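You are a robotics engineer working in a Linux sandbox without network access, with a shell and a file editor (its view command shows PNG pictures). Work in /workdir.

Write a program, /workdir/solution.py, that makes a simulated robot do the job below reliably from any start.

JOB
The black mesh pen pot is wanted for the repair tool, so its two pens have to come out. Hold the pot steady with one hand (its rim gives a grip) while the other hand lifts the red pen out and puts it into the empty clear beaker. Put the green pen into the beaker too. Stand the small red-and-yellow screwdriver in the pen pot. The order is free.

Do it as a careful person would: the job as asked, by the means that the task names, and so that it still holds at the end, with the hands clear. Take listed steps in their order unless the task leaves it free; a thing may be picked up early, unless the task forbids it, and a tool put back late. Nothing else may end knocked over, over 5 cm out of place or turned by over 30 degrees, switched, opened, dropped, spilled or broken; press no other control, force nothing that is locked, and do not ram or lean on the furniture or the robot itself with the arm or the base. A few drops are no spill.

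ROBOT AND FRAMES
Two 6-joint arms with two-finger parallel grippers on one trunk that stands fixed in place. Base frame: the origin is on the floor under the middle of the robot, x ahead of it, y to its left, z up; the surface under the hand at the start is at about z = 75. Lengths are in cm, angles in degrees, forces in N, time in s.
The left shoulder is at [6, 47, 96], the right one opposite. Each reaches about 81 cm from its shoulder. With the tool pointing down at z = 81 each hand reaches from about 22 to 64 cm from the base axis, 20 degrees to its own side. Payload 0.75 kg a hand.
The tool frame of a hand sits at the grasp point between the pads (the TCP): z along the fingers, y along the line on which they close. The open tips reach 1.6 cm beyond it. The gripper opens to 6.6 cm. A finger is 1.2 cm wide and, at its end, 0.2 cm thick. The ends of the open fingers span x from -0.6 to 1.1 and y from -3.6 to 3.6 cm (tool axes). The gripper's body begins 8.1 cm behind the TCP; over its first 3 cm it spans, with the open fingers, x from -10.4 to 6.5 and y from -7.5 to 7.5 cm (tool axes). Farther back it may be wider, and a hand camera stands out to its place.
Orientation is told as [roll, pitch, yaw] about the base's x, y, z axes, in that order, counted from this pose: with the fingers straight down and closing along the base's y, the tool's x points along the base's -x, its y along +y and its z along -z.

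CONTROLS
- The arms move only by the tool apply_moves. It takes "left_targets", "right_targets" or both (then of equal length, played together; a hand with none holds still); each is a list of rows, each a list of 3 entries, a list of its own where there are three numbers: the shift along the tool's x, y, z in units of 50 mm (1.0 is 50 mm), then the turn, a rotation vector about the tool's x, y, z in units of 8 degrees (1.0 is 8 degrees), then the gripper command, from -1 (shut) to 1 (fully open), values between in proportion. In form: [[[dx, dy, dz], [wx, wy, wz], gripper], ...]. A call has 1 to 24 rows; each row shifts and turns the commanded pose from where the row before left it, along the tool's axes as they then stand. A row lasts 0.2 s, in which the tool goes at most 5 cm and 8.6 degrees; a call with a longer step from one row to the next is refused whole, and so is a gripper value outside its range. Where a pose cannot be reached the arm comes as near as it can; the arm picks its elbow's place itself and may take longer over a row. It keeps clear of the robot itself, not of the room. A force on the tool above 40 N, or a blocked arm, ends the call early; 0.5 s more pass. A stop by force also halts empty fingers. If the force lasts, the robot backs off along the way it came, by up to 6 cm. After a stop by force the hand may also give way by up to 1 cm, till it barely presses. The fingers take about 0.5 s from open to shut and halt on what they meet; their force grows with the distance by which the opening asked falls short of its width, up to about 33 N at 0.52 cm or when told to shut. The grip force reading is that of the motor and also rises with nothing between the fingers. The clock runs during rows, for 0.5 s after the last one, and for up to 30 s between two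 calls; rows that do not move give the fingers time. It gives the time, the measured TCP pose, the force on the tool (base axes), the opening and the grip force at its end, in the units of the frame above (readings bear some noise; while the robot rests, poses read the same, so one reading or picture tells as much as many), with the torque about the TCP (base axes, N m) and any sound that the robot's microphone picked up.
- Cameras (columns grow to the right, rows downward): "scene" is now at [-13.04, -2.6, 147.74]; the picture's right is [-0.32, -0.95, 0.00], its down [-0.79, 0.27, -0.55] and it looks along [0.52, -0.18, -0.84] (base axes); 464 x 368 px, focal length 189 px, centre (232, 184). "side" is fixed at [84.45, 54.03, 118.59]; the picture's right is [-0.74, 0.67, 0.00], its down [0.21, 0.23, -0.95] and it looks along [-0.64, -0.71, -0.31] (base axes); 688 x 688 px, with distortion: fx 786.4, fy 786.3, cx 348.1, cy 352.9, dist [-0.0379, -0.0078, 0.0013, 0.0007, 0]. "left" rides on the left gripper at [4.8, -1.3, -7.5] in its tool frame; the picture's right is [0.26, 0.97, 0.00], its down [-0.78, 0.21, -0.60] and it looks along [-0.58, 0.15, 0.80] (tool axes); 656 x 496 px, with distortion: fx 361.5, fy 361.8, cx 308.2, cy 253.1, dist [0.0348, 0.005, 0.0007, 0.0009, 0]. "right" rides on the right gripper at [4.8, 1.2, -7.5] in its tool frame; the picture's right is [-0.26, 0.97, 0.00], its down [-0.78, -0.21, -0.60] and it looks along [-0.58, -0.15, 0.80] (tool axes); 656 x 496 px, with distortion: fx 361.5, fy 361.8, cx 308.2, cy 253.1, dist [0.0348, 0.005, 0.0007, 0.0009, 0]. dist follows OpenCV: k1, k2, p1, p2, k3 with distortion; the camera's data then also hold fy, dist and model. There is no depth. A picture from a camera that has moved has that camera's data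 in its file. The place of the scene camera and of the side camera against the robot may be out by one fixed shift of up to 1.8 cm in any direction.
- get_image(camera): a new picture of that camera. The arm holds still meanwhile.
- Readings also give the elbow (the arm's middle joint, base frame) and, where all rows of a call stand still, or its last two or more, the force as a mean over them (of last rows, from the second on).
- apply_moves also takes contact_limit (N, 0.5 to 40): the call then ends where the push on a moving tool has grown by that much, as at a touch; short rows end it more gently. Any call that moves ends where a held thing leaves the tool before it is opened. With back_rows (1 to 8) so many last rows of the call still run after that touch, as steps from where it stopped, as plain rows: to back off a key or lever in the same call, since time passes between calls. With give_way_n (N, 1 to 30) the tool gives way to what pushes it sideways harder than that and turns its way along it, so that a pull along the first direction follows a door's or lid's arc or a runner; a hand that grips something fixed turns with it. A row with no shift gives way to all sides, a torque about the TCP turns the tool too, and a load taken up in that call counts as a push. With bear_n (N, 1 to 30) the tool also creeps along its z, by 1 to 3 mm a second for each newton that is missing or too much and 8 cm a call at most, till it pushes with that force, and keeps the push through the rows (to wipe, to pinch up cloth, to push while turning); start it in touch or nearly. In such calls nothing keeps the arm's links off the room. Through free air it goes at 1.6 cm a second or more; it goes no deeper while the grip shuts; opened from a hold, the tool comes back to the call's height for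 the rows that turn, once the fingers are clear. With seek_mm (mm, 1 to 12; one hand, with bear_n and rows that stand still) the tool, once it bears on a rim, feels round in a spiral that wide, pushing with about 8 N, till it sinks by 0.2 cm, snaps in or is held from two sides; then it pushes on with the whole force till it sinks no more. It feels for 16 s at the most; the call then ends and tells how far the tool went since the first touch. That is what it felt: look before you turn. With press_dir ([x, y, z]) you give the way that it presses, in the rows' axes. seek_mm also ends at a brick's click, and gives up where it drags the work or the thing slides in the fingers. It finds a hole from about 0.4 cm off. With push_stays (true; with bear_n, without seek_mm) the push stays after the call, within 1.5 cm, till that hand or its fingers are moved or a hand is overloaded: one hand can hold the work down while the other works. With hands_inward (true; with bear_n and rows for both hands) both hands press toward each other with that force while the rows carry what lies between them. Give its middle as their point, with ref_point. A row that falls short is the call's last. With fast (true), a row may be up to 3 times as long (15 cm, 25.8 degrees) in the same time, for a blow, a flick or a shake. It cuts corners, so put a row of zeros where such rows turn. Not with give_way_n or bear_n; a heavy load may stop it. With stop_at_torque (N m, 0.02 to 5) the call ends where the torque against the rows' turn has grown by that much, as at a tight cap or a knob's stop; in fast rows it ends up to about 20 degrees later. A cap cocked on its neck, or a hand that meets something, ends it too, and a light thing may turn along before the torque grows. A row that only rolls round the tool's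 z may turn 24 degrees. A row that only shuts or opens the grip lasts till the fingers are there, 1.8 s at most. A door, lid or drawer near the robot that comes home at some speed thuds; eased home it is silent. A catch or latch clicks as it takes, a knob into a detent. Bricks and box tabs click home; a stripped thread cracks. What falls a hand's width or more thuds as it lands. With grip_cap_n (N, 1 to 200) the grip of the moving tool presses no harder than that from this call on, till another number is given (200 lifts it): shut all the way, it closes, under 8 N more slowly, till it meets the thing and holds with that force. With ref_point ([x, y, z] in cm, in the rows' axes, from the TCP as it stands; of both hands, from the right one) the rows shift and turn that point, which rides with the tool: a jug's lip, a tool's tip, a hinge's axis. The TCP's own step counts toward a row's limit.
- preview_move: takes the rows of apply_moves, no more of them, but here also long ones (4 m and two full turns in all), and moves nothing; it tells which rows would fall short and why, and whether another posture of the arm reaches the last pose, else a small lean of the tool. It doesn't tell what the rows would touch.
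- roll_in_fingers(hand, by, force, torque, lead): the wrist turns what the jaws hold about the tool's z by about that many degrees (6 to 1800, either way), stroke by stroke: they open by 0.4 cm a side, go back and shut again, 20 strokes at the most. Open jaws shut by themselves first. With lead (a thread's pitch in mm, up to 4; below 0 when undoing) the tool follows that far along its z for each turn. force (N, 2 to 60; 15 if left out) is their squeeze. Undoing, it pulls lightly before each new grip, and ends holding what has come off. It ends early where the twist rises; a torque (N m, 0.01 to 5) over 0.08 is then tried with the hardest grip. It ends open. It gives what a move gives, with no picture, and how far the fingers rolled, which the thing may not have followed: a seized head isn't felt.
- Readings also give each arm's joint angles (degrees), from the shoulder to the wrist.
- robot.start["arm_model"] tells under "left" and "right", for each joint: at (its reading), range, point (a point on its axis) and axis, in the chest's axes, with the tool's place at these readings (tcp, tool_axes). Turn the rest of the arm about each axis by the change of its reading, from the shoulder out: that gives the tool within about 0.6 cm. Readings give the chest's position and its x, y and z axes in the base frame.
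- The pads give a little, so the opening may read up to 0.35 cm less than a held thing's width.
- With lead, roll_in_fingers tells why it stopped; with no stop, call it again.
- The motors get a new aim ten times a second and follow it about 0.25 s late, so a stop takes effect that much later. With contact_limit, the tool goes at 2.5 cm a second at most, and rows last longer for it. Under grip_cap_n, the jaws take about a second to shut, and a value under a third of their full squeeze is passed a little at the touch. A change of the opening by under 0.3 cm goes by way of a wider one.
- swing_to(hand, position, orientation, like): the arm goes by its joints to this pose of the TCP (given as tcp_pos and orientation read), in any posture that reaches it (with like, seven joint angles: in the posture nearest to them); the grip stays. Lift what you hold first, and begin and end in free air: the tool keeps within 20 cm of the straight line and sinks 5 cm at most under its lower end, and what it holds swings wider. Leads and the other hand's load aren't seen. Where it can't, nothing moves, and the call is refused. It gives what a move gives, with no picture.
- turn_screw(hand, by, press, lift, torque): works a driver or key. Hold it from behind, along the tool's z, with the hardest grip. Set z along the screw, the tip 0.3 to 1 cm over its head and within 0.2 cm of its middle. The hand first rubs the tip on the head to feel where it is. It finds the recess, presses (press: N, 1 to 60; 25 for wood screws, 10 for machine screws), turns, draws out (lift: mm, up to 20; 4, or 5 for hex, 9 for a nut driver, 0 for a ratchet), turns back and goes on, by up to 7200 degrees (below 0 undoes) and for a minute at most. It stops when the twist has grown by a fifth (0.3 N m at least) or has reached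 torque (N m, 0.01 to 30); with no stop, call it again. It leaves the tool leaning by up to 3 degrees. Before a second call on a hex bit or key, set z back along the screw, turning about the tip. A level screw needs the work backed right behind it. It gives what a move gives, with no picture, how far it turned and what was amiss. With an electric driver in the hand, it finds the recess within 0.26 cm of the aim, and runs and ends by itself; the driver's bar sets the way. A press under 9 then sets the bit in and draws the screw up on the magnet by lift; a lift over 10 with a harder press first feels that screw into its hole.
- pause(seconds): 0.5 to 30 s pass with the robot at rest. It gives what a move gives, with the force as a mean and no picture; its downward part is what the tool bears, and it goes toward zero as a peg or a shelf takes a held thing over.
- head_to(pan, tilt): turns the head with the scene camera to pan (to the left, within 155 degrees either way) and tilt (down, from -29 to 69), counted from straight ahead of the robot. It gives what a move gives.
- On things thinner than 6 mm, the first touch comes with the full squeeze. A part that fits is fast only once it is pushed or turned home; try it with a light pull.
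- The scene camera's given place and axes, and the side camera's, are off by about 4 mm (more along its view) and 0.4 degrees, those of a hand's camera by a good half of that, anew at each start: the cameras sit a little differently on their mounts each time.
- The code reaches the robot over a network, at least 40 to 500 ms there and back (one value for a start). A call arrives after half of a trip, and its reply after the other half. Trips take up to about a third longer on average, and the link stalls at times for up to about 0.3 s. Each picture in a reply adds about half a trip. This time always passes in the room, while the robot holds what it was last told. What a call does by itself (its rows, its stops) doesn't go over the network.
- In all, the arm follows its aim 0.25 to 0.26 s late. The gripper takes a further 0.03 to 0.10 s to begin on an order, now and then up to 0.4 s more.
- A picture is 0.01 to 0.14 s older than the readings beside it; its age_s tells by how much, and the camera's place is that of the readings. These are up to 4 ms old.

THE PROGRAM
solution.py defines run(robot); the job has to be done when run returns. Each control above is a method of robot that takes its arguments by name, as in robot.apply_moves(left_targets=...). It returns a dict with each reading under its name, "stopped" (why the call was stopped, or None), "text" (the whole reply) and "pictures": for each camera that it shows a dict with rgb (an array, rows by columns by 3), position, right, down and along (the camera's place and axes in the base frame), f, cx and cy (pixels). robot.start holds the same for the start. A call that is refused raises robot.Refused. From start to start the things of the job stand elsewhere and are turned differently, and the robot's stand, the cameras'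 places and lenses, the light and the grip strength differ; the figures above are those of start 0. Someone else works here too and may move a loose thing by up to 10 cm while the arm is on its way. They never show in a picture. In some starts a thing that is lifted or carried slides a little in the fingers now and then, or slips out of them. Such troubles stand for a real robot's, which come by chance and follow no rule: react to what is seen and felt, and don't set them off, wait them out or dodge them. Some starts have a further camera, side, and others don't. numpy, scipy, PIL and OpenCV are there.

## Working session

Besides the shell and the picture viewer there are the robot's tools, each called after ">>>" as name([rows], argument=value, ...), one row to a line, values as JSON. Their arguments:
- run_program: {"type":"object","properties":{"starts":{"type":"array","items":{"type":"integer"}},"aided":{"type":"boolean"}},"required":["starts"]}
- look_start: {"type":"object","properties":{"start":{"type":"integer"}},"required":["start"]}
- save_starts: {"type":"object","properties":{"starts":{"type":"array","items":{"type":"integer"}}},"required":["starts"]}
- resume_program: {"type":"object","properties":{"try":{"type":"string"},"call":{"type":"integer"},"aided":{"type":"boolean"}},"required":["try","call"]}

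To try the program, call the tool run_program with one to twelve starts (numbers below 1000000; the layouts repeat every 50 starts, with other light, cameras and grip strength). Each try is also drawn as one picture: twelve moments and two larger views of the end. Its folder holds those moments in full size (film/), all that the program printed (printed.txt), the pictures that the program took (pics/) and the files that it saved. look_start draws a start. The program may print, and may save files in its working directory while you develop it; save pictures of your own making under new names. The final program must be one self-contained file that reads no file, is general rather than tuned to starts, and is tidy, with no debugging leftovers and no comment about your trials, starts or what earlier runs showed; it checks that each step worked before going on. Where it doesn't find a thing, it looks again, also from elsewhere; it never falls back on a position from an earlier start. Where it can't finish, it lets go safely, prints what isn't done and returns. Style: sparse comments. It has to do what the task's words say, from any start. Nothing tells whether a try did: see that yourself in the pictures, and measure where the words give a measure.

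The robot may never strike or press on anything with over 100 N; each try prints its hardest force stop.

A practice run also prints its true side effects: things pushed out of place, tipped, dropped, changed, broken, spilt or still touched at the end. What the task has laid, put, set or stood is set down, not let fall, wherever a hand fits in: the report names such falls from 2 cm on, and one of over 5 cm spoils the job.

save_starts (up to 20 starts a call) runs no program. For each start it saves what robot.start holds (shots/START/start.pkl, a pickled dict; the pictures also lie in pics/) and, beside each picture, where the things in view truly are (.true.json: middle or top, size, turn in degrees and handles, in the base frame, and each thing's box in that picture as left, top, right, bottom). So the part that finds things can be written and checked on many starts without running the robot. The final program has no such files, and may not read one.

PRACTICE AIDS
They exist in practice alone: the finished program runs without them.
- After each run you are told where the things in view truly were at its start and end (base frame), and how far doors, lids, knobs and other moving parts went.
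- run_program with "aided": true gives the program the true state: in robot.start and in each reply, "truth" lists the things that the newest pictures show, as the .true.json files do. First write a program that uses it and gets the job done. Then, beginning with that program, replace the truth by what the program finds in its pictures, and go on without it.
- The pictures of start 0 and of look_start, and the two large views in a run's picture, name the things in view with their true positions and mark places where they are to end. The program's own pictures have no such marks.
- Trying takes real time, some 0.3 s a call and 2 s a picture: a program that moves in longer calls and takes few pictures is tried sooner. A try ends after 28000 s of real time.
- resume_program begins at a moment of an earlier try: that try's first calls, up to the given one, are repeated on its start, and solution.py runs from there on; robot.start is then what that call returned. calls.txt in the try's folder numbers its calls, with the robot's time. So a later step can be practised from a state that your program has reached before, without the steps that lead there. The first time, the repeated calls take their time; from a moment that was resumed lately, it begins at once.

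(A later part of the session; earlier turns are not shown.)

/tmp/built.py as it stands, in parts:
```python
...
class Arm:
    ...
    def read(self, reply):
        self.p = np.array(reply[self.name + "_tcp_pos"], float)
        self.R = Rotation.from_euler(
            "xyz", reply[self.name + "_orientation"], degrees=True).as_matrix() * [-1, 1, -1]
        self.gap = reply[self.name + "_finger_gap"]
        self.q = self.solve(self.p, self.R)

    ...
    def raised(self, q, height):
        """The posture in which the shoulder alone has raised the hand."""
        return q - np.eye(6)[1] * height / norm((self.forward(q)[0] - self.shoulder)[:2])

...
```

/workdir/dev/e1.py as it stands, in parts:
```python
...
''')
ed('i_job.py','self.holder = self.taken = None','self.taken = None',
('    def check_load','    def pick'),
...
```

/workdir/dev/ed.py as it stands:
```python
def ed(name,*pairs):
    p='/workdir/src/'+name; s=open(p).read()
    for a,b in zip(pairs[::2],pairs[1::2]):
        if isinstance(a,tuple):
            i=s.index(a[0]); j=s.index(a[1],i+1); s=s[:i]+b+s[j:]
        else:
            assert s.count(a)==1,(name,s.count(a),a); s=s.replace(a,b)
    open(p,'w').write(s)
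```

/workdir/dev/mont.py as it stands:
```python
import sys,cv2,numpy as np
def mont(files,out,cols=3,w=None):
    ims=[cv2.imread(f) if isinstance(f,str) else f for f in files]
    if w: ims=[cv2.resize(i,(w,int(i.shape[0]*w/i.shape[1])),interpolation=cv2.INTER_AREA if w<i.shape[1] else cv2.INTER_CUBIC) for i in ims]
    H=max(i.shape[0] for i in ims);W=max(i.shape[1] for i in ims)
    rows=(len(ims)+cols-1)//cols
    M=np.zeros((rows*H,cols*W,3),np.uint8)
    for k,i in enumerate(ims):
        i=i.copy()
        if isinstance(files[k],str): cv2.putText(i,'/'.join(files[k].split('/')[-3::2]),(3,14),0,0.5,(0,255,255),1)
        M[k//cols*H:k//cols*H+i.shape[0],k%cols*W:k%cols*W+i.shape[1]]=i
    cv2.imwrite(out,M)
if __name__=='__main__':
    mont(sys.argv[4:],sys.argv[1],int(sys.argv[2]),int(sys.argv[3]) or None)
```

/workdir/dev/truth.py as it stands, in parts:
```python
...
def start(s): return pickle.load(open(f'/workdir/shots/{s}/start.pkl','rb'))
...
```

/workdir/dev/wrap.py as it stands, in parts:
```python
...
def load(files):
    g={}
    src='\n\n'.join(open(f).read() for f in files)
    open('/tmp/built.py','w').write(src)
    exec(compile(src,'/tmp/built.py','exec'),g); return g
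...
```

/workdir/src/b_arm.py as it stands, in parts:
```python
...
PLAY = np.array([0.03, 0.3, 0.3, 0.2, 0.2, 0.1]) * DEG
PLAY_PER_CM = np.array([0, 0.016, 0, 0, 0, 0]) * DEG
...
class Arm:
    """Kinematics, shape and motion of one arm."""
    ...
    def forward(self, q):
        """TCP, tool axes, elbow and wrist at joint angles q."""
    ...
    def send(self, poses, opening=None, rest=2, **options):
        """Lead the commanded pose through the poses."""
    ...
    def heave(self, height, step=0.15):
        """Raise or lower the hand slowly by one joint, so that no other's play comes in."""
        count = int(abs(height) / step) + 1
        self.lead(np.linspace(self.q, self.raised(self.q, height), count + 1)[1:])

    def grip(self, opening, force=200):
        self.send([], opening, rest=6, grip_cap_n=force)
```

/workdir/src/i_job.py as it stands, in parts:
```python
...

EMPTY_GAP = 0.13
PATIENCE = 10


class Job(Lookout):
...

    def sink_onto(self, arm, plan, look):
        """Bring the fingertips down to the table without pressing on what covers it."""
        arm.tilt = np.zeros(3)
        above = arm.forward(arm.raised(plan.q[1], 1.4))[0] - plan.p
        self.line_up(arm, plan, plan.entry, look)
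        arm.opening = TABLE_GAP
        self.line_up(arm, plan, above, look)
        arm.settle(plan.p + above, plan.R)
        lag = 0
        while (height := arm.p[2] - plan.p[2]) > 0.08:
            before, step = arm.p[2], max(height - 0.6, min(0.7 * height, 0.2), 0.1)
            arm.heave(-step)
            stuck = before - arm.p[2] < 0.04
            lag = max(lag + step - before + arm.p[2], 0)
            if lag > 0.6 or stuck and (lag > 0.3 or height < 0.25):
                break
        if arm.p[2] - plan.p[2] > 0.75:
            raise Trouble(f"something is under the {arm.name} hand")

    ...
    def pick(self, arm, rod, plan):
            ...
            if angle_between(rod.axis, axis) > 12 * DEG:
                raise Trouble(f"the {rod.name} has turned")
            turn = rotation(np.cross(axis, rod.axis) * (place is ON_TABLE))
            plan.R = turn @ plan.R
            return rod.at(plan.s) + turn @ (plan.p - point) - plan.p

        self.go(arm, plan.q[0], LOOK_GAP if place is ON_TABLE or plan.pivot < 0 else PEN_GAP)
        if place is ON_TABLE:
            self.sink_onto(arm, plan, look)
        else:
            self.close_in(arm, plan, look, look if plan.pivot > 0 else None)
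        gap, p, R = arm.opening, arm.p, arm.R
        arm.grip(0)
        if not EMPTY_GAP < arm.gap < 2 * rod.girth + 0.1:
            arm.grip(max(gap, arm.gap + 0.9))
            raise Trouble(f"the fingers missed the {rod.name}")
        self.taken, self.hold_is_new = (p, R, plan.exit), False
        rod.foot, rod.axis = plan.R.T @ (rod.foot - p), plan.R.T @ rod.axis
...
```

View /tmp/m.png

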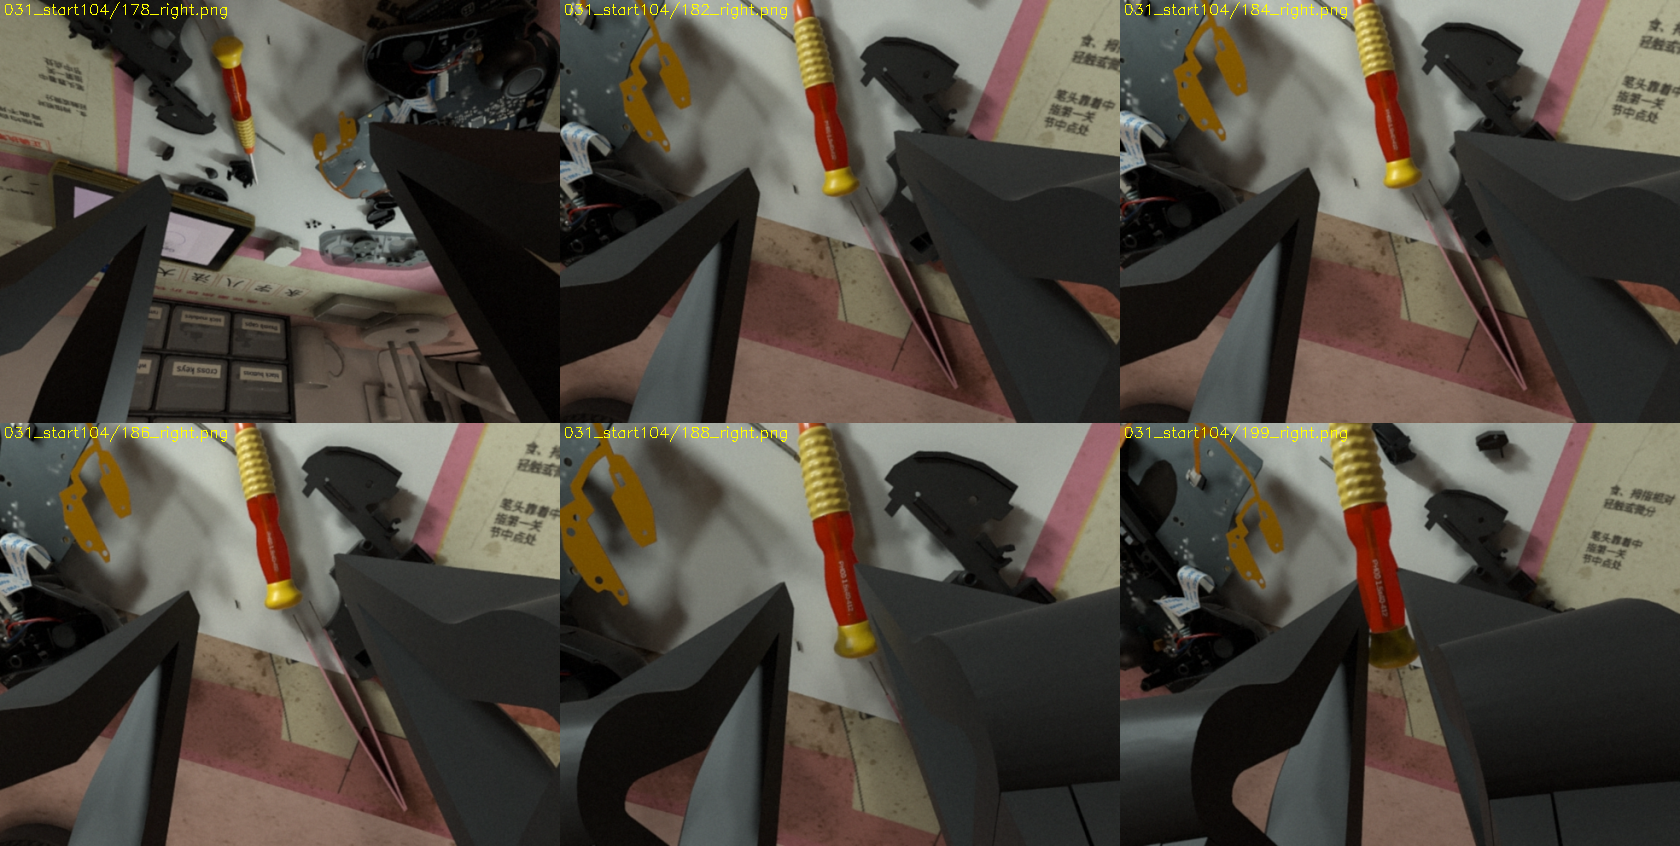

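```bash
cd /workdir; cat > solution.py <<'E'
def run(robot):
    s=robot.start
    for k in ('t','right_tcp_pos','right_orientation','right_ft_force','right_finger_gap'): print(k,s.get(k))
    robot.get_image(camera='right')
E
cat dev/x_touch.py | head -60
```

```text
def run(robot):
    import pickle
    j=Job(robot)
    for a in j.arms: calibrate(a,robot.start['pictures'][a.name])
    arm,rod=j.right,j.driver
    for v in j.vessels: j.find_vessel(j.arms,v)
    j.find_rod(j.arms,rod)
    plan=j.rod_grasps(arm,rod,alone=True).first('x'); planned,axis=rod.at(plan.s),rod.axis
    j.go(arm,plan.q[0],2.2); out=[]; views=[]
    def target():
        T=rotation(np.cross(axis,rod.axis)); return rod.at(plan.s)+T@(plan.p-planned),T@plan.R
    for h in (5,3,2.0,1.6,1.6):
        v=j.snap(arm); j.spot_rod(v,arm,rod,ON_TABLE,rod.at(7),6)
        views.append(dict(pic=v.picture,p=arm.p,R=arm.R,gap=arm.gap,eye=arm.eye,lens=arm.lens,foot=rod.foot,axis=rod.axis))
        out.append((norm(v.eye-rod.at(plan.s)),rod.at(plan.s),rod.axis))
        p,R=target()
        if h>2.5: arm.glide(p+h*unit(plan.entry),R)
        else: arm.settle(*arm.forward(arm.raised(arm.solve(p,R),h))[:2],step=0.3,tries=2)
    low=lambda:(arm.p+arm.R@TIP)[2]-0.5*abs(arm.R[2,0])-rod.at(plan.s)[2]
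    zs=[]; arm.heave(-low())
    for i in range(12):
        zs.append(np.r_[low(),(arm.p-p)@arm.R[:,1]])
        if i>2 and zs[-3][0]-zs[-1][0]<0.04: break
        arm.heave(-0.08)
    v=j.snap(arm); keep=rod.foot,rod.axis; j.spot_rod(v,arm,rod,ON_TABLE,rod.at(7),6); out.append((norm(v.eye-rod.at(plan.s)),rod.at(plan.s),rod.axis))
    views.append(dict(pic=v.picture,p=arm.p,R=arm.R,gap=arm.gap,eye=arm.eye,lens=arm.lens,foot=rod.foot,axis=rod.axis))
    pickle.dump((out,zs,views,arm.eye-arm.lens,np.degrees(angle_between(arm.R[:,2],-UP))),open('touch.pkl','wb'))
    arm.heave(3,.5)
```

>>> resume_program(try="031_start104", call=166, aided=true)

```text
start 104: the program ran to its end; ended at 351 s after 1 calls; force stops 0; side effects: paper is still touched; picture: runs/033_start104/film.png
truly, at the start (base frame, cm): pen pot middle [26.8, -6.3, 79.9], turned -83.0 degrees; pen middle [26.1, -7.2, 81.4], turned -82.0 degrees; beaker top [30.6, 15.4, 75.4], turned -26.0 degrees; pen middle [27.9, -6.9, 81.4], turned -86.0 degrees; red screwdriver middle [53.1, -12.2, 75.7], turned -151.0 degrees; pen pot top [26.8, -6.3, 75.4], turned -83.0 degrees; lab beaker middle [30.4, 15.5, 79.7], turned -26.0 degrees; thumb stick middle [42.6, -2.0, 78.2], turned to -0.0 degrees (shut 0.0, open 20.0); pair of tweezers middle [43.2, -19.9, 75.5], turned -134.0 degrees; tweezer leg middle [42.8, -21.1, 75.5], turned to -0.0 degrees (shut 0.0, open 4.0); ribbon cable middle [45.4, -4.3, 77.7], turned to 0.1 degrees (shut 0.0, open 50.0); ribbon loop middle [47.1, -5.3, 78.1], turned to -0.0 degrees (shut 0.0, open 50.0); thumb stick middle [48.7, 1.1, 78.3], turned to -0.0 degrees (shut 0.0, open 20.0); swivel cap middle [47.9, -15.1, 75.8], turned to -0.0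 degrees (shut 0.0, open 360.0); flex contact pad middle [49.6, -7.7, 78.3], turned to 1.5 degrees (shut 0.0, open 50.0); worn battery pack middle [41.8, -4.4, 75.3], turned -34.0 degrees
truly, at the end (base frame, cm): pen pot middle [27.4, -6.2, 79.9], turned -78.0 degrees; pen middle [31.9, 14.2, 81.9], turned -95.0 degrees; beaker top [30.6, 15.4, 75.4], turned -26.0 degrees; pen middle [30.6, 14.5, 81.5], turned -85.0 degrees; red screwdriver middle [53.1, -12.2, 75.7], turned -153.0 degrees; pen pot top [27.4, -6.2, 75.4], turned -78.0 degrees; swivel cap middle [47.9, -14.9, 75.8], turned to 0.3 degrees (shut 0.0, open 360.0); inner frame middle [49.3, -19.3, 75.7], turned -123.0 degrees; hinge pin middle [53.6, -10.0, 75.1], turned -109.0 degrees; flex contact pad middle [49.6, -7.7, 78.3], turned to 1.5 degrees (shut 0.0, open 50.0); shoulder trigger middle [56.8, -11.4, 75.7], turned -99.0 degrees; tweezer leg middle [42.8, -21.1, 75.5], turned to -0.0 degrees (shut 0.0, open 4.0); ribbon loop middle [47.1, -5.3, 78.1], turned to -0.0 degrees (shut 0.0, open 50.0); pair of tweezers middle [43.2, -19.9, 75.5], turned -134.0 degrees; small button middle [57.2, -17.3, 75.3], turned -90.0 degrees; torn rubber dome middle [58.2, -13.5, 75.3], turned -90.0 degrees
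truly, parts that move: thumb stick turns from 0 (shut) to 20 (open) degrees: -0 at the start, -0 to -0 on the way, -0 at the end; tweezer leg turns from 0 (shut) to 4 (open) degrees: -0 at the start, -0 to -0 on the way, -0 at the end; ribbon cable turns from 0 (shut) to 50 (open) degrees: 0.1 at the start, 0.1 to 0.1 on the way, 0.1 at the end; ribbon loop turns from 0 (shut) to 50 (open) degrees: -0 at the start, -0 to -0 on the way, -0 at the end; thumb stick turns from 0 (shut) to 20 (open) degrees: -0 at the start, -0 to -0 on the way, -0 at the end; swivel cap turns from 0 (shut) to 360 (open) degrees: -0 at the start, -0 to 0.3 on the way, 0.3 at the end; flex contact pad turns from 0 (shut) to 50 (open) degrees: 1.5 at the start, 1.5 to 1.5 on the way, 1.5 at the end; flex tail turns from 0 (shut) to 50 (open) degrees: -0 at the start, -0 to -0 on the way, -0 at the end
t 351.1
right_tcp_pos [48.54, -14.06, 76.79]
right_orientation [0.0, 22.2, -154.7]
right_ft_force [-1.6, -2.0, 6.5]
right_finger_gap 2.19
```

```bash
cd /workdir; cat solution.py; ls runs | tail -3
```

```text
def run(robot):
    s=robot.start
    for k in ('t','right_tcp_pos','right_orientation','right_ft_force','right_finger_gap'): print(k,s.get(k))
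    robot.get_image(camera='right')
031_start105
032_start104
033_start104
```

>>> resume_program(try="031_start104", call=167, aided=true)

```text
start 104: the program ran to its end; ended at 353 s after 1 calls; force stops 0; side effects: trigger right tipped; home button tipped; trigger right was pushed out of place; screwdriver is still touched; screwdriver cap is still touched; paper is still touched; picture: runs/034_start104/film.png
truly, at the start (base frame, cm): pen pot middle [26.8, -6.3, 79.9], turned -83.0 degrees; pen middle [26.1, -7.2, 81.4], turned -82.0 degrees; beaker top [30.6, 15.4, 75.4], turned -26.0 degrees; pen middle [27.9, -6.9, 81.4], turned -86.0 degrees; red screwdriver middle [53.1, -12.2, 75.7], turned -151.0 degrees; pen pot top [26.8, -6.3, 75.4], turned -83.0 degrees; lab beaker middle [30.4, 15.5, 79.7], turned -26.0 degrees; thumb stick middle [42.6, -2.0, 78.2], turned to -0.0 degrees (shut 0.0, open 20.0); pair of tweezers middle [43.2, -19.9, 75.5], turned -134.0 degrees; tweezer leg middle [42.8, -21.1, 75.5], turned to -0.0 degrees (shut 0.0, open 4.0); ribbon cable middle [45.4, -4.3, 77.7], turned to 0.1 degrees (shut 0.0, open 50.0); ribbon loop middle [47.1, -5.3, 78.1], turned to -0.0 degrees (shut 0.0, open 50.0); thumb stick middle [48.7, 1.1, 78.3], turned to -0.0 degrees (shut 0.0, open 20.0); swivel cap middle [47.9, -15.1, 75.8], turned to -0.0 degrees (shut 0.0, open 360.0); flex contact pad middle [49.6, -7.7, 78.3], turned to 1.5 degrees (shut 0.0, open 50.0); worn battery pack middle [41.8, -4.4, 75.3], turned -34.0 degrees
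truly, at the end (base frame, cm): pen pot middle [27.4, -6.2, 79.9], turned -78.0 degrees; pen middle [31.9, 14.2, 81.9], turned -95.0 degrees; beaker top [30.6, 15.4, 75.4], turned -26.0 degrees; pen middle [30.6, 14.5, 81.5], turned -85.0 degrees; red screwdriver middle [53.0, -12.0, 75.7], turned -153.0 degrees; pen pot top [27.4, -6.2, 75.4], turned -78.0 degrees; swivel cap middle [47.7, -14.6, 75.8], turned to 1.5 degrees (shut 0.0, open 360.0); inner frame middle [49.3, -19.4, 75.7], turned -123.0 degrees; hinge pin middle [53.5, -10.1, 75.1], turned -111.0 degrees; flex contact pad middle [49.5, -7.7, 78.2], turned to 1.6 degrees (shut 0.0, open 50.0); shoulder trigger middle [54.9, -12.1, 76.0], turned -105.0 degrees; small button middle [56.4, -16.7, 75.3], turned -137.0 degrees; ribbon loop middle [47.0, -5.4, 78.1], turned to -0.0 degrees (shut 0.0, open 50.0); torn rubber dome middle [58.1, -13.4, 75.4], turned -82.0 degrees; key board middle [50.5, -4.2, 77.2], turned -90.0 degrees; flex cable middle [52.7, -4.9, 78.1], turned to -0.0 degrees (shut 0.0, open 50.0)
truly, parts that move: thumb stick turns from 0 (shut) to 20 (open) degrees: -0 at the start, -0 to -0 on the way, -0 at the end; tweezer leg turns from 0 (shut) to 4 (open) degrees: -0 at the start, -0 to -0 on the way, -0 at the end; ribbon cable turns from 0 (shut) to 50 (open) degrees: 0.1 at the start, 0.1 to 0.1 on the way, 0.1 at the end; ribbon loop turns from 0 (shut) to 50 (open) degrees: -0 at the start, -0 to -0 on the way, -0 at the end; thumb stick turns from 0 (shut) to 20 (open) degrees: -0 at the start, -0 to -0 on the way, -0 at the end; swivel cap turns from 0 (shut) to 360 (open) degrees: -0 at the start, -0 to 1.5 on the way, 1.5 at the end; flex contact pad turns from 0 (shut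) to 50 (open) degrees: 1.5 at the start, 1.5 to 1.6 on the way, 1.6 at the end; flex cable turns from 0 (shut) to 50 (open) degrees: -0 at the start, -0 to -0 on the way, -0 at the end
t 352.9
right_tcp_pos [48.51, -14.04, 76.76]
right_orientation [0.0, 22.0, -154.3]
right_ft_force [-4.5, -3.0, 6.6]
right_finger_gap 1.08
```

```bash
cd /workdir; cat > dev/heaves.py <<'E'
import glob,re,sys,numpy as np
for f in sorted(glob.glob('runs/0[23]*/trace.txt')):
    if f[5:8]<'022': continue
    L=open(f).read().split('\n')
    for i,l in enumerate(L):
        if 'sink_onto' in l:
            z=None; out=[]; s=re.search(r's ([\d.]+) pivot (-?\d+)',l)
            for m in L[i+1:i+70]:
                if 'glide' in m:
                    a=re.findall(r'\[([^\]]*)\]',m); zz=float(a[0].split()[2])+float(a[1].split()[2])
                    if out: break
                    z=zz
                elif 'heave' in m:
                    h=float(m.split()[3]); zz=float(re.findall(r'\[([^\]]*)\]',m)[0].split()[2]); out.append('%.2f/%.2f'%(h,zz-z)); z=zz
                elif ' grip ' in m: out.append('G'+m.split()[5])
                elif 'PRINT' in m: break
            slip=[m for m in L[i+1:i+110] if 'not in the fingers' in m]
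            print(f[5:].split('/')[0][:3],f.split('start')[1].split('/')[0],s.group(1),s.group(2),' '.join(out).replace('0.','.').replace('-',''),'SLIP' if slip else '')
E
python dev/heaves.py
```

```text
022 13 9.5 67 .79/.65 .20/.15 .20/.26 .20/.08 .18/.25 G1.12 2.20/2.02 
023 0 9.6 67 .76/.84 .20/.25 .19/.13 .10/.13 G1.11 2.20/2.03 
023 1 11.1 60  
023 1 11.8 -67 .87/.86 .20/.02 .20/.34 .18/.06 .14/.05 .10/.19 G.78 2.20/2.01 
023 1 9.5 68 .80/.69 .20/.36 .20/.12 .16/.09 .10/.02 G1.08 2.20/1.56 
023 23 9.5 -67 .81/.62 .20/.59 .14/.00 G1.12 2.20/2.13 
023 33 9.6 -66 .85/.40 .45/.70 .20/.11 .17/.10 .10/.12 G1.08 2.20/1.52 
023 35 9.3 -68 .77/.74 .20/.13 .20/.20 .20/.10 .14/.04 .11/.19 G1.08 2.20/1.94 
023 36 9.4 67 .69/.76 .20/.20 .20/.25 G1.13 2.20/1.78 
023 38 9.5 68  
023 38 9.6 68 .84/.89 .20/.01 .20/.05 .20/.45 G1.06 2.20/1.91 
023 39 9.6 -68 .73/.65 .20/.06 .20/.25 .20/.21 .11/.01 G1.11 2.20/1.90 
024 17 9.4 -68 .76/.30 .46/.63 .20/.12 .20/.08 .16/.06 .12/.14 G1.11 2.20/1.86 SLIP
024 17 9.3 70 .79/.66 .20/.29 .20/.17 .19/.17 .10/.09 G1.16 2.20/1.92 
024 20 9.4 -68 .82/.89 .20/.18 .20/.10 .18/.04 .15/.23 G1.12 2.20/1.66 
024 25 9.6 66 .79/.50 .29/.46 .20/.12 .20/.15 .11/.05 .10/.17 G1.1 2.20/2.04 
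024 32 9.6 65 .81/.58 .23/.36 .20/.01 .20/.23 .16/.13 .10/.01 G1.1 2.20/1.93 
024 34 9.6 66 .76/.60 .20/.32 .20/.19 .17/.08 .12/.02 G1.09 2.20/2.24 
024 37 9.6 65 .79/.64 .20/.23 .20/.14 .20/.17 .15/.05 .11/.00 G1.12 2.20/1.73 
024 72 9.6 -68 .81/.78 .20/.03 .20/.15 .20/.23 .16/.22 G1.15 2.20/1.80 
024 88 9.6 67 .82/1.02 .20/.14 .18/.04 .15/.01 G1.1 2.20/1.47 
025 122 9.4 -68 .94/.84 .20/.39 .20/.10 .15/.03 G1.15 2.20/1.99 
025 14 9.3 -68 .79/.62 .20/.57 .14/.05 .11/.11 G1.08 SLIP
025 14 9.6 -67 .75/.58 .20/.35 .20/.26 .11/.05 .10/.14 G1.12 2.20/2.16 
025 15 9.6 -67 .79/.33 .46/.66 .20/.02 G1.13 2.20/2.00 
025 73 9.6 -66 .81/.61 .20/.31 .20/.10 .20/.20 .13/.02 G1.17 2.20/2.00 
025 78 9.5 -67 .74/.26 .48/.37 .20/.28 .20/.22 .14/.13 G1.13 2.20/2.13 
025 8 9.6 66 .81/1.07 .20/.19 .10/.07 G1.1 2.20/1.93 
025 84 9.3 68  
025 84 10.0 69  
025 84 10.3 71  
025 84 9.6 66 .83/.87 .20/.05 .20/.28 .16/.03 G1.16 2.20/2.01 
025 9 9.4 65 .67/.38 .29/.55 .20/.04 .20/.30 G1.1 2.20/1.93 
026 84 9.6 67 .78/.70 .20/.00 .20/.16 .20/.20 .20/.17 .10/.03 G1.12 2.20/1.93 
027 10 9.6 -67 .63/.45 .20/.16 .20/.28 .20/.09 .18/.26 G1.08 2.20/1.98 
027 11 9.6 66 .73/.54 .20/.25 .20/.11 .20/.24 .13/.01 G1.15 2.20/1.93 
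027 12 9.5 67 .73/.46 .27/.39 .20/.20 .19/.13 .10/.01 G1.11 2.20/1.73 
027 16 9.6 -67 .73/.42 .31/.11 .20/.34 .20/.30 .11/.02 G1.11 2.20/1.87 
027 18 9.5 66 .78/.82 .20/.27 .20/.04 .18/.00 G1.1 2.20/1.47 
027 19 9.6 68 .73/.30 .43/.51 .20/.18 .20/.29 G1.12 2.20/1.82 
027 21 9.6 65 .78/.83 .20/.08 .20/.14 .20/.15 .13/.00 G1.11 2.20/1.77 
028 24 11.7 49 .81/.11 
028 24 10.5 -57  
028 24 10.4 -62  
028 24 10.6 -61  
028 24 10.5 -55  
028 24 10.1 -59  
028 24 9.6 68  
028 24 9.5 -68 .74/.09 
028 24 9.3 -66 .82/1.02 .20/.11 .20/.17 .10/.05 G1.12 2.20/1.49 
028 26 11.3 64  
028 26 11.1 65  
028 26 11.2 64  
028 26 10.8 67  
028 26 9.5 63 .70/.75 .20/.03 .20/.20 .20/.22 .10/.07 G.84 2.20/2.01 
028 26 9.6 -68  
028 26 9.5 -68 .79/.44 .35/.41 .20/.22 .20/.03 G1.09 2.20/1.84 
028 27 9.5 -68  
028 27 9.4 -68 .77/.54 .23/.31 .20/.19 .20/.17 .11/.16 G1.09 2.20/1.83 
029 24 9.4 67  
029 24 9.5 -68 .87/.46 .41/.25 .20/.34 .20/.09 .20/.12 G1.13 2.20/1.35 
029 26 9.6 -67  
029 26 9.4 -68 .84/.73 .20/.43 .19/.03 .17/.11 .10/.02 G1.09 2.20/1.59 
029 29 12.1 -53  
029 29 11.6 62  
029 29 10.5 62  
029 29 11.2 63  
029 29 10.9 64  
029 29 11.7 66  
029 29 10.2 68  
029 29 9.4 -68  
029 29 9.5 -68 .67/.54 .20/.28 .20/.04 .20/.24 .18/.16 .10/.02 G1.13 2.20/2.10 
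029 30 9.6 -68  
029 30 9.4 -68 .82/.62 .20/.29 .20/.13 .20/.08 .20/.28 G1.09 2.20/1.64 
030 31 9.5 68 .73/.52 .21/.26 .20/.19 .20/.17 .13/.04 G1.09 2.20/2.07 SLIP
030 31 9.6 -68 .90/.88 .20/.17 .20/.30 .10/.23 G1.15 2.20/1.71 
030 56 9.5 -68 .84/.77 .20/.20 .20/.30 .12/.13 G1.07 2.20/1.80 
030 71 9.6 66 .74/.81 .20/.13 .20/.20 .14/.01 G1.06 2.20/1.53 
030 77 9.3 -68 .79/.54 .25/.07 .20/.39 .20/.06 .20/.43 G1.14 2.20/1.94 
030 79 9.6 -68 .75/.61 .20/.04 .20/.25 .20/.43 G1.1 2.20/1.96 
030 80 9.5 -68 .70/.17 .53/.45 G1.06 2.20/1.76 
032 104 9.5 67 .79/.76 .20/.23 .20/.12 .20/.11 .12/.01 G1.11 2.20/1.77 
```

```bash
cd /workdir; cat > dev/x_ease.py <<'E'
def run(robot):
    import pickle
    st=pickle.load(open('/workdir/runs/032_start104/log.pkl','rb'))[0]
    for k in ('arm_model','chest position'): robot.start.setdefault(k,st[k])
    arm=Arm(robot,'right'); arm.other=Arm(robot,'left'); arm.opening=2.2
    play=PLAY+PLAY_PER_CM*norm((arm.forward(arm.q)[3]-arm.shoulder)[:2])
    arm.slack=np.eye(6)[1]*play; arm.command=arm.forward(arm.q+arm.slack)[:2]
    z0=arm.p[2]; ims=[]
    def look(tag):
        o=robot.get_image(camera='right'); ims.append(o['pictures']['right']['rgb'])
        print(tag,round(arm.p[2]-z0,2),arm.gap)
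    look('start')
    for i in range(5):
        arm.heave(0.1); look('heave')
        if arm.p[2]-z0>0.05: break
    arm.grip(0); look('grip')
    pickle.dump(ims,open('ims.pkl','wb'))
E
cat src/a_base.py src/b_arm.py dev/x_ease.py > solution.py
```

```text
(no output)
```

>>> resume_program(try="031_start104", call=166, aided=true)

```text
start 104: the program ran to its end; ended at 356 s after 7 calls; force stops 0; side effects: trigger right tipped; trigger right was pushed out of place; screwdriver is still touched; picture: runs/035_start104/film.png
truly, at the start (base frame, cm): pen pot middle [26.8, -6.3, 79.9], turned -83.0 degrees; pen middle [26.1, -7.2, 81.4], turned -82.0 degrees; beaker top [30.6, 15.4, 75.4], turned -26.0 degrees; pen middle [27.9, -6.9, 81.4], turned -86.0 degrees; red screwdriver middle [53.1, -12.2, 75.7], turned -151.0 degrees; pen pot top [26.8, -6.3, 75.4], turned -83.0 degrees; lab beaker middle [30.4, 15.5, 79.7], turned -26.0 degrees; thumb stick middle [42.6, -2.0, 78.2], turned to -0.0 degrees (shut 0.0, open 20.0); pair of tweezers middle [43.2, -19.9, 75.5], turned -134.0 degrees; tweezer leg middle [42.8, -21.1, 75.5], turned to -0.0 degrees (shut 0.0, open 4.0); ribbon cable middle [45.4, -4.3, 77.7], turned to 0.1 degrees (shut 0.0, open 50.0); ribbon loop middle [47.1, -5.3, 78.1], turned to -0.0 degrees (shut 0.0, open 50.0); thumb stick middle [48.7, 1.1, 78.3], turned to -0.0 degrees (shut 0.0, open 20.0); swivel cap middle [47.9, -15.1, 75.8], turned to -0.0 degrees (shut 0.0, open 360.0); flex contact pad middle [49.6, -7.7, 78.3], turned to 1.5 degrees (shut 0.0, open 50.0); worn battery pack middle [41.8, -4.4, 75.3], turned -34.0 degrees
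truly, at the end (base frame, cm): pen pot middle [27.4, -6.2, 79.9], turned -78.0 degrees; pen middle [31.9, 14.2, 81.9], turned -95.0 degrees; beaker top [30.6, 15.4, 75.4], turned -26.0 degrees; pen middle [30.6, 14.5, 81.5], turned -85.0 degrees; red screwdriver middle [53.0, -11.9, 75.7], turned -152.0 degrees; pen pot top [27.4, -6.2, 75.4], turned -78.0 degrees; swivel cap middle [47.7, -14.6, 75.9], turned to 0.2 degrees (shut 0.0, open 360.0); inner frame middle [49.3, -19.4, 75.7], turned -123.0 degrees; hinge pin middle [53.6, -10.1, 75.2], turned -110.0 degrees; flex contact pad middle [49.6, -7.7, 78.2], turned to 1.6 degrees (shut 0.0, open 50.0); ribbon loop middle [47.1, -5.3, 78.1], turned to -0.0 degrees (shut 0.0, open 50.0); small button middle [57.2, -17.4, 75.4], turned -91.0 degrees; shoulder trigger middle [57.3, -10.3, 76.3], turned -69.0 degrees; torn rubber dome middle [58.3, -13.5, 75.4], turned -94.0 degrees; key board middle [50.6, -4.1, 77.2], turned -90.0 degrees; flex cable middle [52.7, -4.9, 78.1], turned to -0.0 degrees (shut 0.0, open 50.0)
truly, parts that move: thumb stick turns from 0 (shut) to 20 (open) degrees: -0 at the start, -0 to -0 on the way, -0 at the end; tweezer leg turns from 0 (shut) to 4 (open) degrees: -0 at the start, -0 to -0 on the way, -0 at the end; ribbon cable turns from 0 (shut) to 50 (open) degrees: 0.1 at the start, 0.1 to 0.1 on the way, 0.1 at the end; ribbon loop turns from 0 (shut) to 50 (open) degrees: -0 at the start, -0 to -0 on the way, -0 at the end; thumb stick turns from 0 (shut) to 20 (open) degrees: -0 at the start, -0 to -0 on the way, -0 at the end; swivel cap turns from 0 (shut) to 360 (open) degrees: -0 at the start, -0 to 0.3 on the way, 0.2 at the end; flex contact pad turns from 0 (shut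) to 50 (open) degrees: 1.5 at the start, 1.5 to 1.6 on the way, 1.6 at the end; flex cable turns from 0 (shut) to 50 (open) degrees: -0 at the start, -0 to -0 on the way, -0 at the end
start 0.0 2.19
heave 0.02 2.19
heave 0.07 2.19
grip 0.14 1.11
```

```bash
cd /workdir; ls runs/035_start104/pics; python dev/mont.py /tmp/m.png 2 656 $(ls runs/035_start104/pics/*right.png | tail -4)
```

```text
197_right.json
197_right.png
199_right.json
199_right.png
201_right.json
201_right.png
203_right.json
203_right.png
```

View /tmp/m.png

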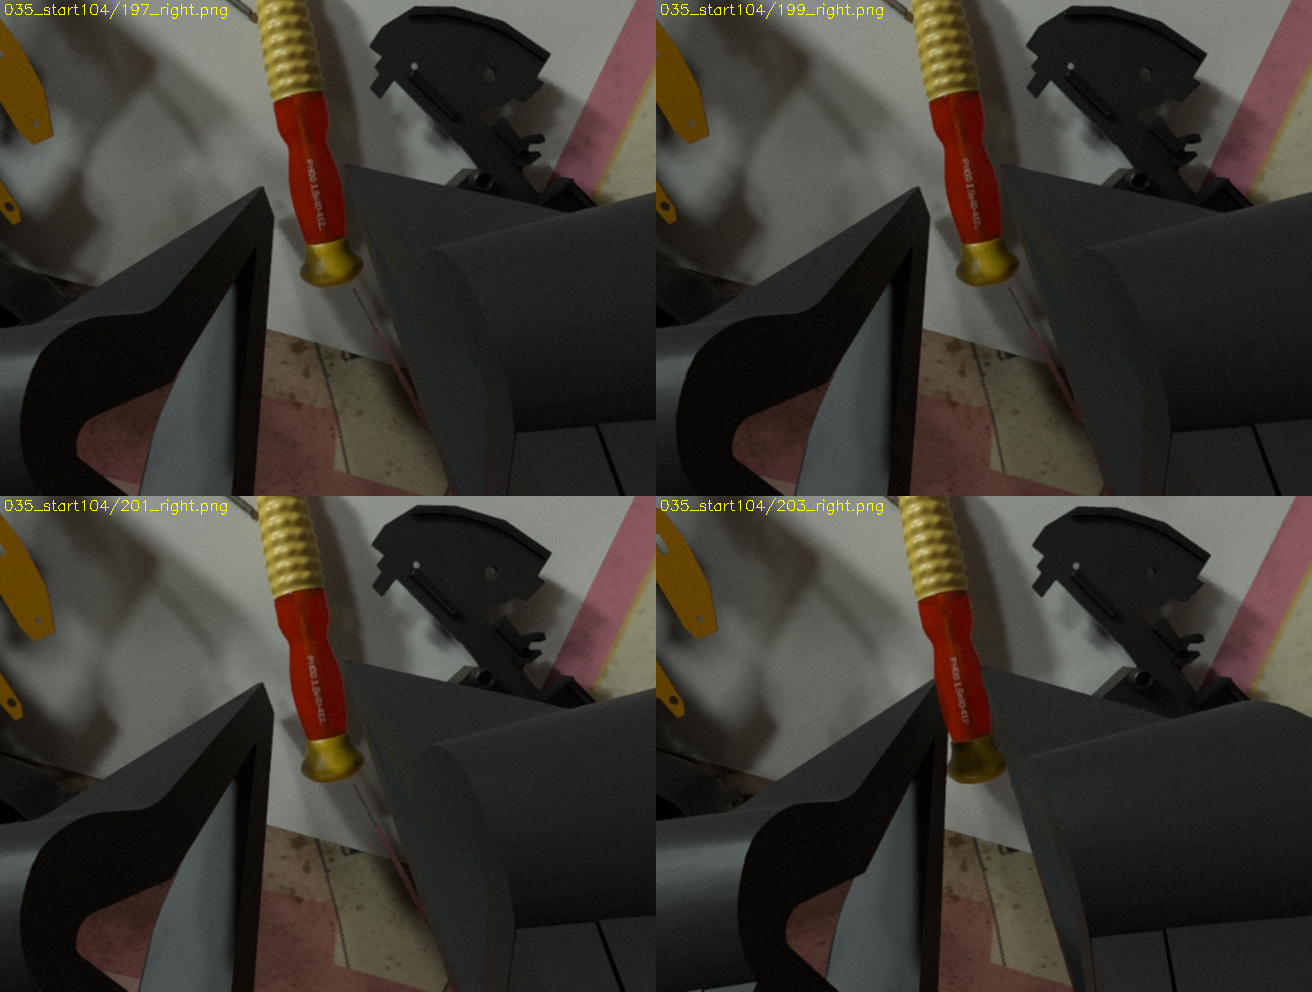

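```bash
cd /workdir; cat > dev/x_ease.py <<'E'
def run(robot):
    import pickle
    st=pickle.load(open('/workdir/runs/032_start104/log.pkl','rb'))[0]
    for k in ('arm_model','chest position'): robot.start.setdefault(k,st[k])
    arm=Arm(robot,'right'); arm.other=Arm(robot,'left'); arm.opening=2.2
    play=PLAY+PLAY_PER_CM*norm((arm.forward(arm.q)[3]-arm.shoulder)[:2])
    arm.slack=np.eye(6)[1]*play; arm.command=arm.forward(arm.q+arm.slack)[:2]
    print('z0',arm.p,robot.start['right_ft_force'])
    last={}
    am=robot.apply_moves
    class W:
        def apply_moves(s,**k):
            o=am(**k); last['o']=o; return o
    arm.robot=W()
    def look():
        o=robot.get_image(camera='scene')
        t=[x for x in o['truth'] if 'trigger' in str(x)] if isinstance(o['truth'],list) else [x for v in o['truth'].values() for x in v if 'trigger' in str(x)]
        return [[x.get(k) for k in x if k in('middle','turn','turned')] for x in t]
    still=0
    for i in range(22):
        b=arm.p[2]; step=0.3 if b>77.5 else 0.1
        arm.heave(-step)
        print(step,round(arm.p[2],2),last['o']['right_ft_force'][2],look() if arm.p[2]<77.0 else '')
        still=still+1 if b-arm.p[2]<0.04 and arm.p[2]<77 else 0
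        if still>=5: break
E
cat src/a_base.py src/b_arm.py dev/x_ease.py > solution.py
```

```text
(no output)
```

>>> resume_program(try="031_start104", call=162, aided=true)

```text
start 104: the program ran to its end; ended at 360 s after 22 calls; force stops 0; side effects: paper is still touched; picture: runs/036_start104/film.png
truly, at the start (base frame, cm): pen pot middle [26.8, -6.3, 79.9], turned -83.0 degrees; pen middle [26.1, -7.2, 81.4], turned -82.0 degrees; beaker top [30.6, 15.4, 75.4], turned -26.0 degrees; pen middle [27.9, -6.9, 81.4], turned -86.0 degrees; red screwdriver middle [53.1, -12.2, 75.7], turned -151.0 degrees; pen pot top [26.8, -6.3, 75.4], turned -83.0 degrees; lab beaker middle [30.4, 15.5, 79.7], turned -26.0 degrees; thumb stick middle [42.6, -2.0, 78.2], turned to -0.0 degrees (shut 0.0, open 20.0); pair of tweezers middle [43.2, -19.9, 75.5], turned -134.0 degrees; tweezer leg middle [42.8, -21.1, 75.5], turned to -0.0 degrees (shut 0.0, open 4.0); ribbon cable middle [45.4, -4.3, 77.7], turned to 0.1 degrees (shut 0.0, open 50.0); ribbon loop middle [47.1, -5.3, 78.1], turned to -0.0 degrees (shut 0.0, open 50.0); thumb stick middle [48.7, 1.1, 78.3], turned to -0.0 degrees (shut 0.0, open 20.0); swivel cap middle [47.9, -15.1, 75.8], turned to -0.0 degrees (shut 0.0, open 360.0); flex contact pad middle [49.6, -7.7, 78.3], turned to 1.5 degrees (shut 0.0, open 50.0); worn battery pack middle [41.8, -4.4, 75.3], turned -34.0 degrees
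truly, at the end (base frame, cm): pen pot middle [27.4, -6.2, 79.9], turned -78.0 degrees; pen middle [31.9, 14.2, 81.9], turned -95.0 degrees; beaker top [30.6, 15.4, 75.4], turned -26.0 degrees; pen middle [30.6, 14.5, 81.5], turned -85.0 degrees; red screwdriver middle [53.1, -12.2, 75.7], turned -153.0 degrees; pen pot top [27.4, -6.2, 75.4], turned -78.0 degrees; swivel cap middle [47.8, -14.9, 75.8], turned to 0.3 degrees (shut 0.0, open 360.0); inner frame middle [49.3, -19.3, 75.7], turned -123.0 degrees; hinge pin middle [53.6, -10.1, 75.1], turned -109.0 degrees; flex contact pad middle [49.6, -7.6, 78.2], turned to 1.6 degrees (shut 0.0, open 50.0); shoulder trigger middle [56.8, -11.4, 75.7], turned -98.0 degrees; ribbon loop middle [47.1, -5.3, 78.1], turned to -0.0 degrees (shut 0.0, open 50.0); tweezer leg middle [42.8, -21.1, 75.5], turned to -0.0 degrees (shut 0.0, open 4.0); small button middle [57.2, -17.3, 75.3], turned -90.0 degrees; pair of tweezers middle [43.2, -19.9, 75.5], turned -134.0 degrees; torn rubber dome middle [58.2, -13.5, 75.3], turned -90.0 degrees
truly, parts that move: thumb stick turns from 0 (shut) to 20 (open) degrees: -0 at the start, -0 to -0 on the way, -0 at the end; tweezer leg turns from 0 (shut) to 4 (open) degrees: -0 at the start, -0 to -0 on the way, -0 at the end; ribbon cable turns from 0 (shut) to 50 (open) degrees: 0.1 at the start, 0.1 to 0.1 on the way, 0.1 at the end; ribbon loop turns from 0 (shut) to 50 (open) degrees: -0 at the start, -0 to -0 on the way, -0 at the end; thumb stick turns from 0 (shut) to 20 (open) degrees: -0 at the start, -0 to -0 on the way, -0 at the end; swivel cap turns from 0 (shut) to 360 (open) degrees: -0 at the start, -0 to 0.3 on the way, 0.3 at the end; flex contact pad turns from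 0 (shut) to 50 (open) degrees: 1.5 at the start, 1.5 to 1.6 on the way, 1.6 at the end; flex tail turns from 0 (shut) to 50 (open) degrees: -0 at the start, -0 to -0 on the way, -0 at the end
z0 [ 48.47 -13.92  77.2 ] [-10.8, -8.2, 3.8]
0.1 77.2 4.2 
0.1 77.11 5.7 
0.1 76.94 4.8 [[]]
0.1 76.9 5.1 [[]]
0.1 76.88 5.2 [[]]
0.1 76.86 5.8 [[]]
0.1 76.82 6.0 [[]]
0.1 76.81 5.8 [[]]
0.1 76.8 5.9 [[]]
0.1 76.8 8.1 [[]]
0.1 76.79 9.2 [[]]
0.1 76.78 9.3 [[]]
```

```bash
cd /workdir; f=$(ls shots/*/pics/*scene.true.json | head -1); python -c "
import json;d=json.load(open('$f'));print(str(d)[:400])"
python - <<'E'
s=open('/workdir/dev/x_ease.py').read()
s=s[:s.index("    def look():")]+'''    def look(tag):
        o=robot.get_image(camera='scene')
        t=[x for x in o['truth'] if any(w in str(x) for w in ('trigger','small button','red screwdriver'))]
        print(tag,round(arm.p[2],2),arm.gap,[[v for k,v in x.items() if k.startswith(('middle','turn','pos','cent'))] for x in t])
    look('start')
    arm.send([],rest=8); look('wait')
    for i in range(4):
        arm.heave(0.1); look('up')
        if arm.p[2]>76.93: break
    arm.grip(0); look('grip')
    arm.heave(2.2); look('lift')
'''
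open('/workdir/dev/x_ease2.py','w').write(s)
E
cat src/a_base.py src/b_arm.py dev/x_ease2.py > solution.py
```

```text
{'time_s': 0.0, 'things': [{'name': 'pen pot', 'centre': [23.3, -1.8, 79.9], 'size': [8.0, 8.0, 9.8], 'yaw': 169.0, 'tilt': 0, 'foot_top_z': [75.0, 84.8], 'box': [192, 190, 215, 216]}, {'name': 'pen', 'centre': [22.7, -0.8, 81.4], 'size': [14.2, 1.2, 1.0], 'yaw': 169.0, 'tilt': 57, 'foot_top_z': [75.2, 87.7]}, {'name': 'beaker', 'top': [33.5, 9.8, 75.4], 'size': [4.7, 4.7], 'yaw': 55.0}, {'name': 
```

```bash
cd /workdir; python - <<'E'
s=open('/workdir/dev/x_ease2.py').read()
s=s.replace("t=[x for x in o['truth'] if","T=o['truth']; T=T['things'] if isinstance(T,dict) and 'things' in T else T if isinstance(T,list) else [x for v in T.values() for x in v]\n        t=[x for x in T if").replace("[[v for k,v in x.items() if k.startswith(('middle','turn','pos','cent'))] for x in t]","[(x['name'][:3],x['centre'],x['yaw'],x['tilt']) for x in t]")
open('/workdir/dev/x_ease2.py','w').write(s)
E
cat src/a_base.py src/b_arm.py dev/x_ease2.py > solution.py
```

```text
(no output)
```

>>> resume_program(try="031_start104", call=166, aided=true)

```text
start 104: the program ran to its end; ended at 364 s after 15 calls; force stops 0; side effects: trigger right tipped; trigger right was pushed out of place; screwdriver is still touched; picture: runs/037_start104/film.png
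truly, at the start (base frame, cm): pen pot middle [26.8, -6.3, 79.9], turned -83.0 degrees; pen middle [26.1, -7.2, 81.4], turned -82.0 degrees; beaker top [30.6, 15.4, 75.4], turned -26.0 degrees; pen middle [27.9, -6.9, 81.4], turned -86.0 degrees; red screwdriver middle [53.1, -12.2, 75.7], turned -151.0 degrees; pen pot top [26.8, -6.3, 75.4], turned -83.0 degrees; lab beaker middle [30.4, 15.5, 79.7], turned -26.0 degrees; thumb stick middle [42.6, -2.0, 78.2], turned to -0.0 degrees (shut 0.0, open 20.0); pair of tweezers middle [43.2, -19.9, 75.5], turned -134.0 degrees; tweezer leg middle [42.8, -21.1, 75.5], turned to -0.0 degrees (shut 0.0, open 4.0); ribbon cable middle [45.4, -4.3, 77.7], turned to 0.1 degrees (shut 0.0, open 50.0); ribbon loop middle [47.1, -5.3, 78.1], turned to -0.0 degrees (shut 0.0, open 50.0); thumb stick middle [48.7, 1.1, 78.3], turned to -0.0 degrees (shut 0.0, open 20.0); swivel cap middle [47.9, -15.1, 75.8], turned to -0.0 degrees (shut 0.0, open 360.0); flex contact pad middle [49.6, -7.7, 78.3], turned to 1.5 degrees (shut 0.0, open 50.0); worn battery pack middle [41.8, -4.4, 75.3], turned -34.0 degrees
truly, at the end (base frame, cm): pen pot middle [27.4, -6.2, 79.9], turned -78.0 degrees; pen middle [31.9, 14.2, 81.9], turned -95.0 degrees; beaker top [30.6, 15.4, 75.4], turned -26.0 degrees; pen middle [30.6, 14.5, 81.5], turned -85.0 degrees; red screwdriver middle [53.3, -11.5, 77.8], turned -151.0 degrees; pen pot top [27.4, -6.2, 75.4], turned -78.0 degrees; swivel cap middle [48.1, -14.3, 77.7], turned to -1.0 degrees (shut 0.0, open 360.0); flex contact pad middle [49.6, -7.7, 78.2], turned to 1.6 degrees (shut 0.0, open 50.0); inner frame middle [49.3, -19.3, 75.7], turned -123.0 degrees; hinge pin middle [53.9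, -9.5, 75.1], turned -156.0 degrees; shoulder trigger middle [56.0, -10.8, 76.0], turned -155.0 degrees; ribbon loop middle [47.1, -5.3, 78.1], turned to -0.0 degrees (shut 0.0, open 50.0); torn rubber dome middle [57.8, -13.0, 75.3], turned -77.0 degrees; flex cable middle [52.7, -4.8, 78.1], turned to -0.0 degrees (shut 0.0, open 50.0); key board middle [50.6, -4.1, 77.2], turned -90.0 degrees; small button middle [57.8, -17.0, 75.3], turned -112.0 degrees
truly, parts that move: thumb stick turns from 0 (shut) to 20 (open) degrees: -0 at the start, -0 to -0 on the way, -0 at the end; tweezer leg turns from 0 (shut) to 4 (open) degrees: -0 at the start, -0 to -0 on the way, -0 at the end; ribbon cable turns from 0 (shut) to 50 (open) degrees: 0.1 at the start, 0.1 to 0.1 on the way, 0.1 at the end; ribbon loop turns from 0 (shut) to 50 (open) degrees: -0 at the start, -0 to -0 on the way, -0 at the end; thumb stick turns from 0 (shut) to 20 (open) degrees: -0 at the start, -0 to -0 on the way, -0 at the end; swivel cap turns from 0 (shut) to 360 (open) degrees: -0 at the start, -1.1 to 0.3 on the way, -1 at the end; flex contact pad turns from 0 (shut) to 50 (open) degrees: 1.5 at the start, 1.5 to 1.6 on the way, 1.6 at the end; flex cable turns from 0 (shut) to 50 (open) degrees: -0 at the start, -0 to -0 on the way, -0 at the end
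z0 [ 48.54 -14.06  76.79] [-1.6, -2.0, 6.5]
start 76.79 2.19 [('red', [53.1, -12.2, 75.7], -153.0, 1), ('sho', [56.8, -11.4, 75.7], -99.0, 0), ('sma', [57.2, -17.3, 75.3], -90.0, 0)]
wait 76.77 2.19 [('red', [53.1, -12.2, 75.7], -153.0, 1), ('sho', [56.8, -11.3, 75.7], -101.0, 0), ('sma', [57.2, -17.3, 75.3], -90.0, 0)]
up 76.82 2.19 [('red', [53.1, -12.2, 75.7], -152.0, 1), ('sho', [56.7, -11.2, 75.7], -104.0, 0), ('sma', [57.2, -17.3, 75.3], -90.0, 0)]
up 76.89 2.19 [('red', [52.8, -12.0, 75.7], -148.0, 1), ('sho', [55.6, -10.5, 75.7], 177.0, 112), ('sma', [57.8, -17.0, 75.3], -112.0, 0)]
up 76.92 2.19 [('red', [52.8, -12.0, 75.7], -148.0, 1), ('sho', [55.6, -10.5, 75.7], 177.0, 112), ('sma', [57.8, -17.0, 75.3], -112.0, 0)]
up 76.96 2.19 [('red', [52.8, -12.0, 75.7], -148.0, 1), ('sho', [55.6, -10.5, 75.7], 177.0, 113), ('sma', [57.8, -17.0, 75.3], -112.0, 0)]
grip 77.05 1.11 [('red', [52.8, -11.9, 75.7], -151.0, 1), ('sho', [55.7, -10.6, 75.7], 172.0, 109), ('sma', [57.8, -17.0, 75.3], -112.0, 0)]
lift 78.95 1.11 [('red', [53.3, -11.5, 77.8], -151.0, 1), ('sho', [56.0, -10.8, 76.0], -155.0, 76), ('sma', [57.8, -17.0, 75.3], -112.0, 0)]
```

```bash
cd /workdir/dev; python - <<'E'
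from ed import ed
ed('i_job.py','''EMPTY_GAP = 0.13
''','''EMPTY_GAP = 0.13
# The screwdriver lies among small parts on a loose sheet, which the fingertips keep clear of.
HOVER = 0.25
''',
'''    def sink_onto(self, arm, plan, look):
        """Bring the fingertips down to the table without pressing on what covers it."""
        arm.tilt = np.zeros(3)
        above = arm.forward(arm.raised(plan.q[1], 1.4))[0] - plan.p
''','''    def sink_onto(self, arm, plan, look, hover):
        """Bring the fingertips down to the table without pressing on what covers it."""
        arm.tilt = np.zeros(3)
        above = arm.forward(arm.raised(plan.q[1], 1.4))[0] - plan.p
        plan.p = plan.p + hover * UP
''',
'''        if arm.p[2] - plan.p[2] > 0.75:''','''        if arm.p[2] - plan.p[2] > 0.75 - hover:''',
'''            if lag > 0.6 or stuck and (lag > 0.3 or height < 0.25):''','''            if lag > 0.75 or stuck and (lag > 0.4 or height < 0.25):''',
'''            self.sink_onto(arm, plan, look)
''','''            self.sink_onto(arm, plan, look, HOVER * (rod is self.driver and self.setbacks[rod] < 6))
''')
E
cd ..; cp dev/sol_dev.py solution.py; cat solution.py; awk 'length>100' src/*.py
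```

```text
import sys,glob; sys.path.insert(0,'/workdir/dev')
import wrap
def run(robot):
    wrap.go(robot,sorted(glob.glob('/workdir/src/*.py')))
```

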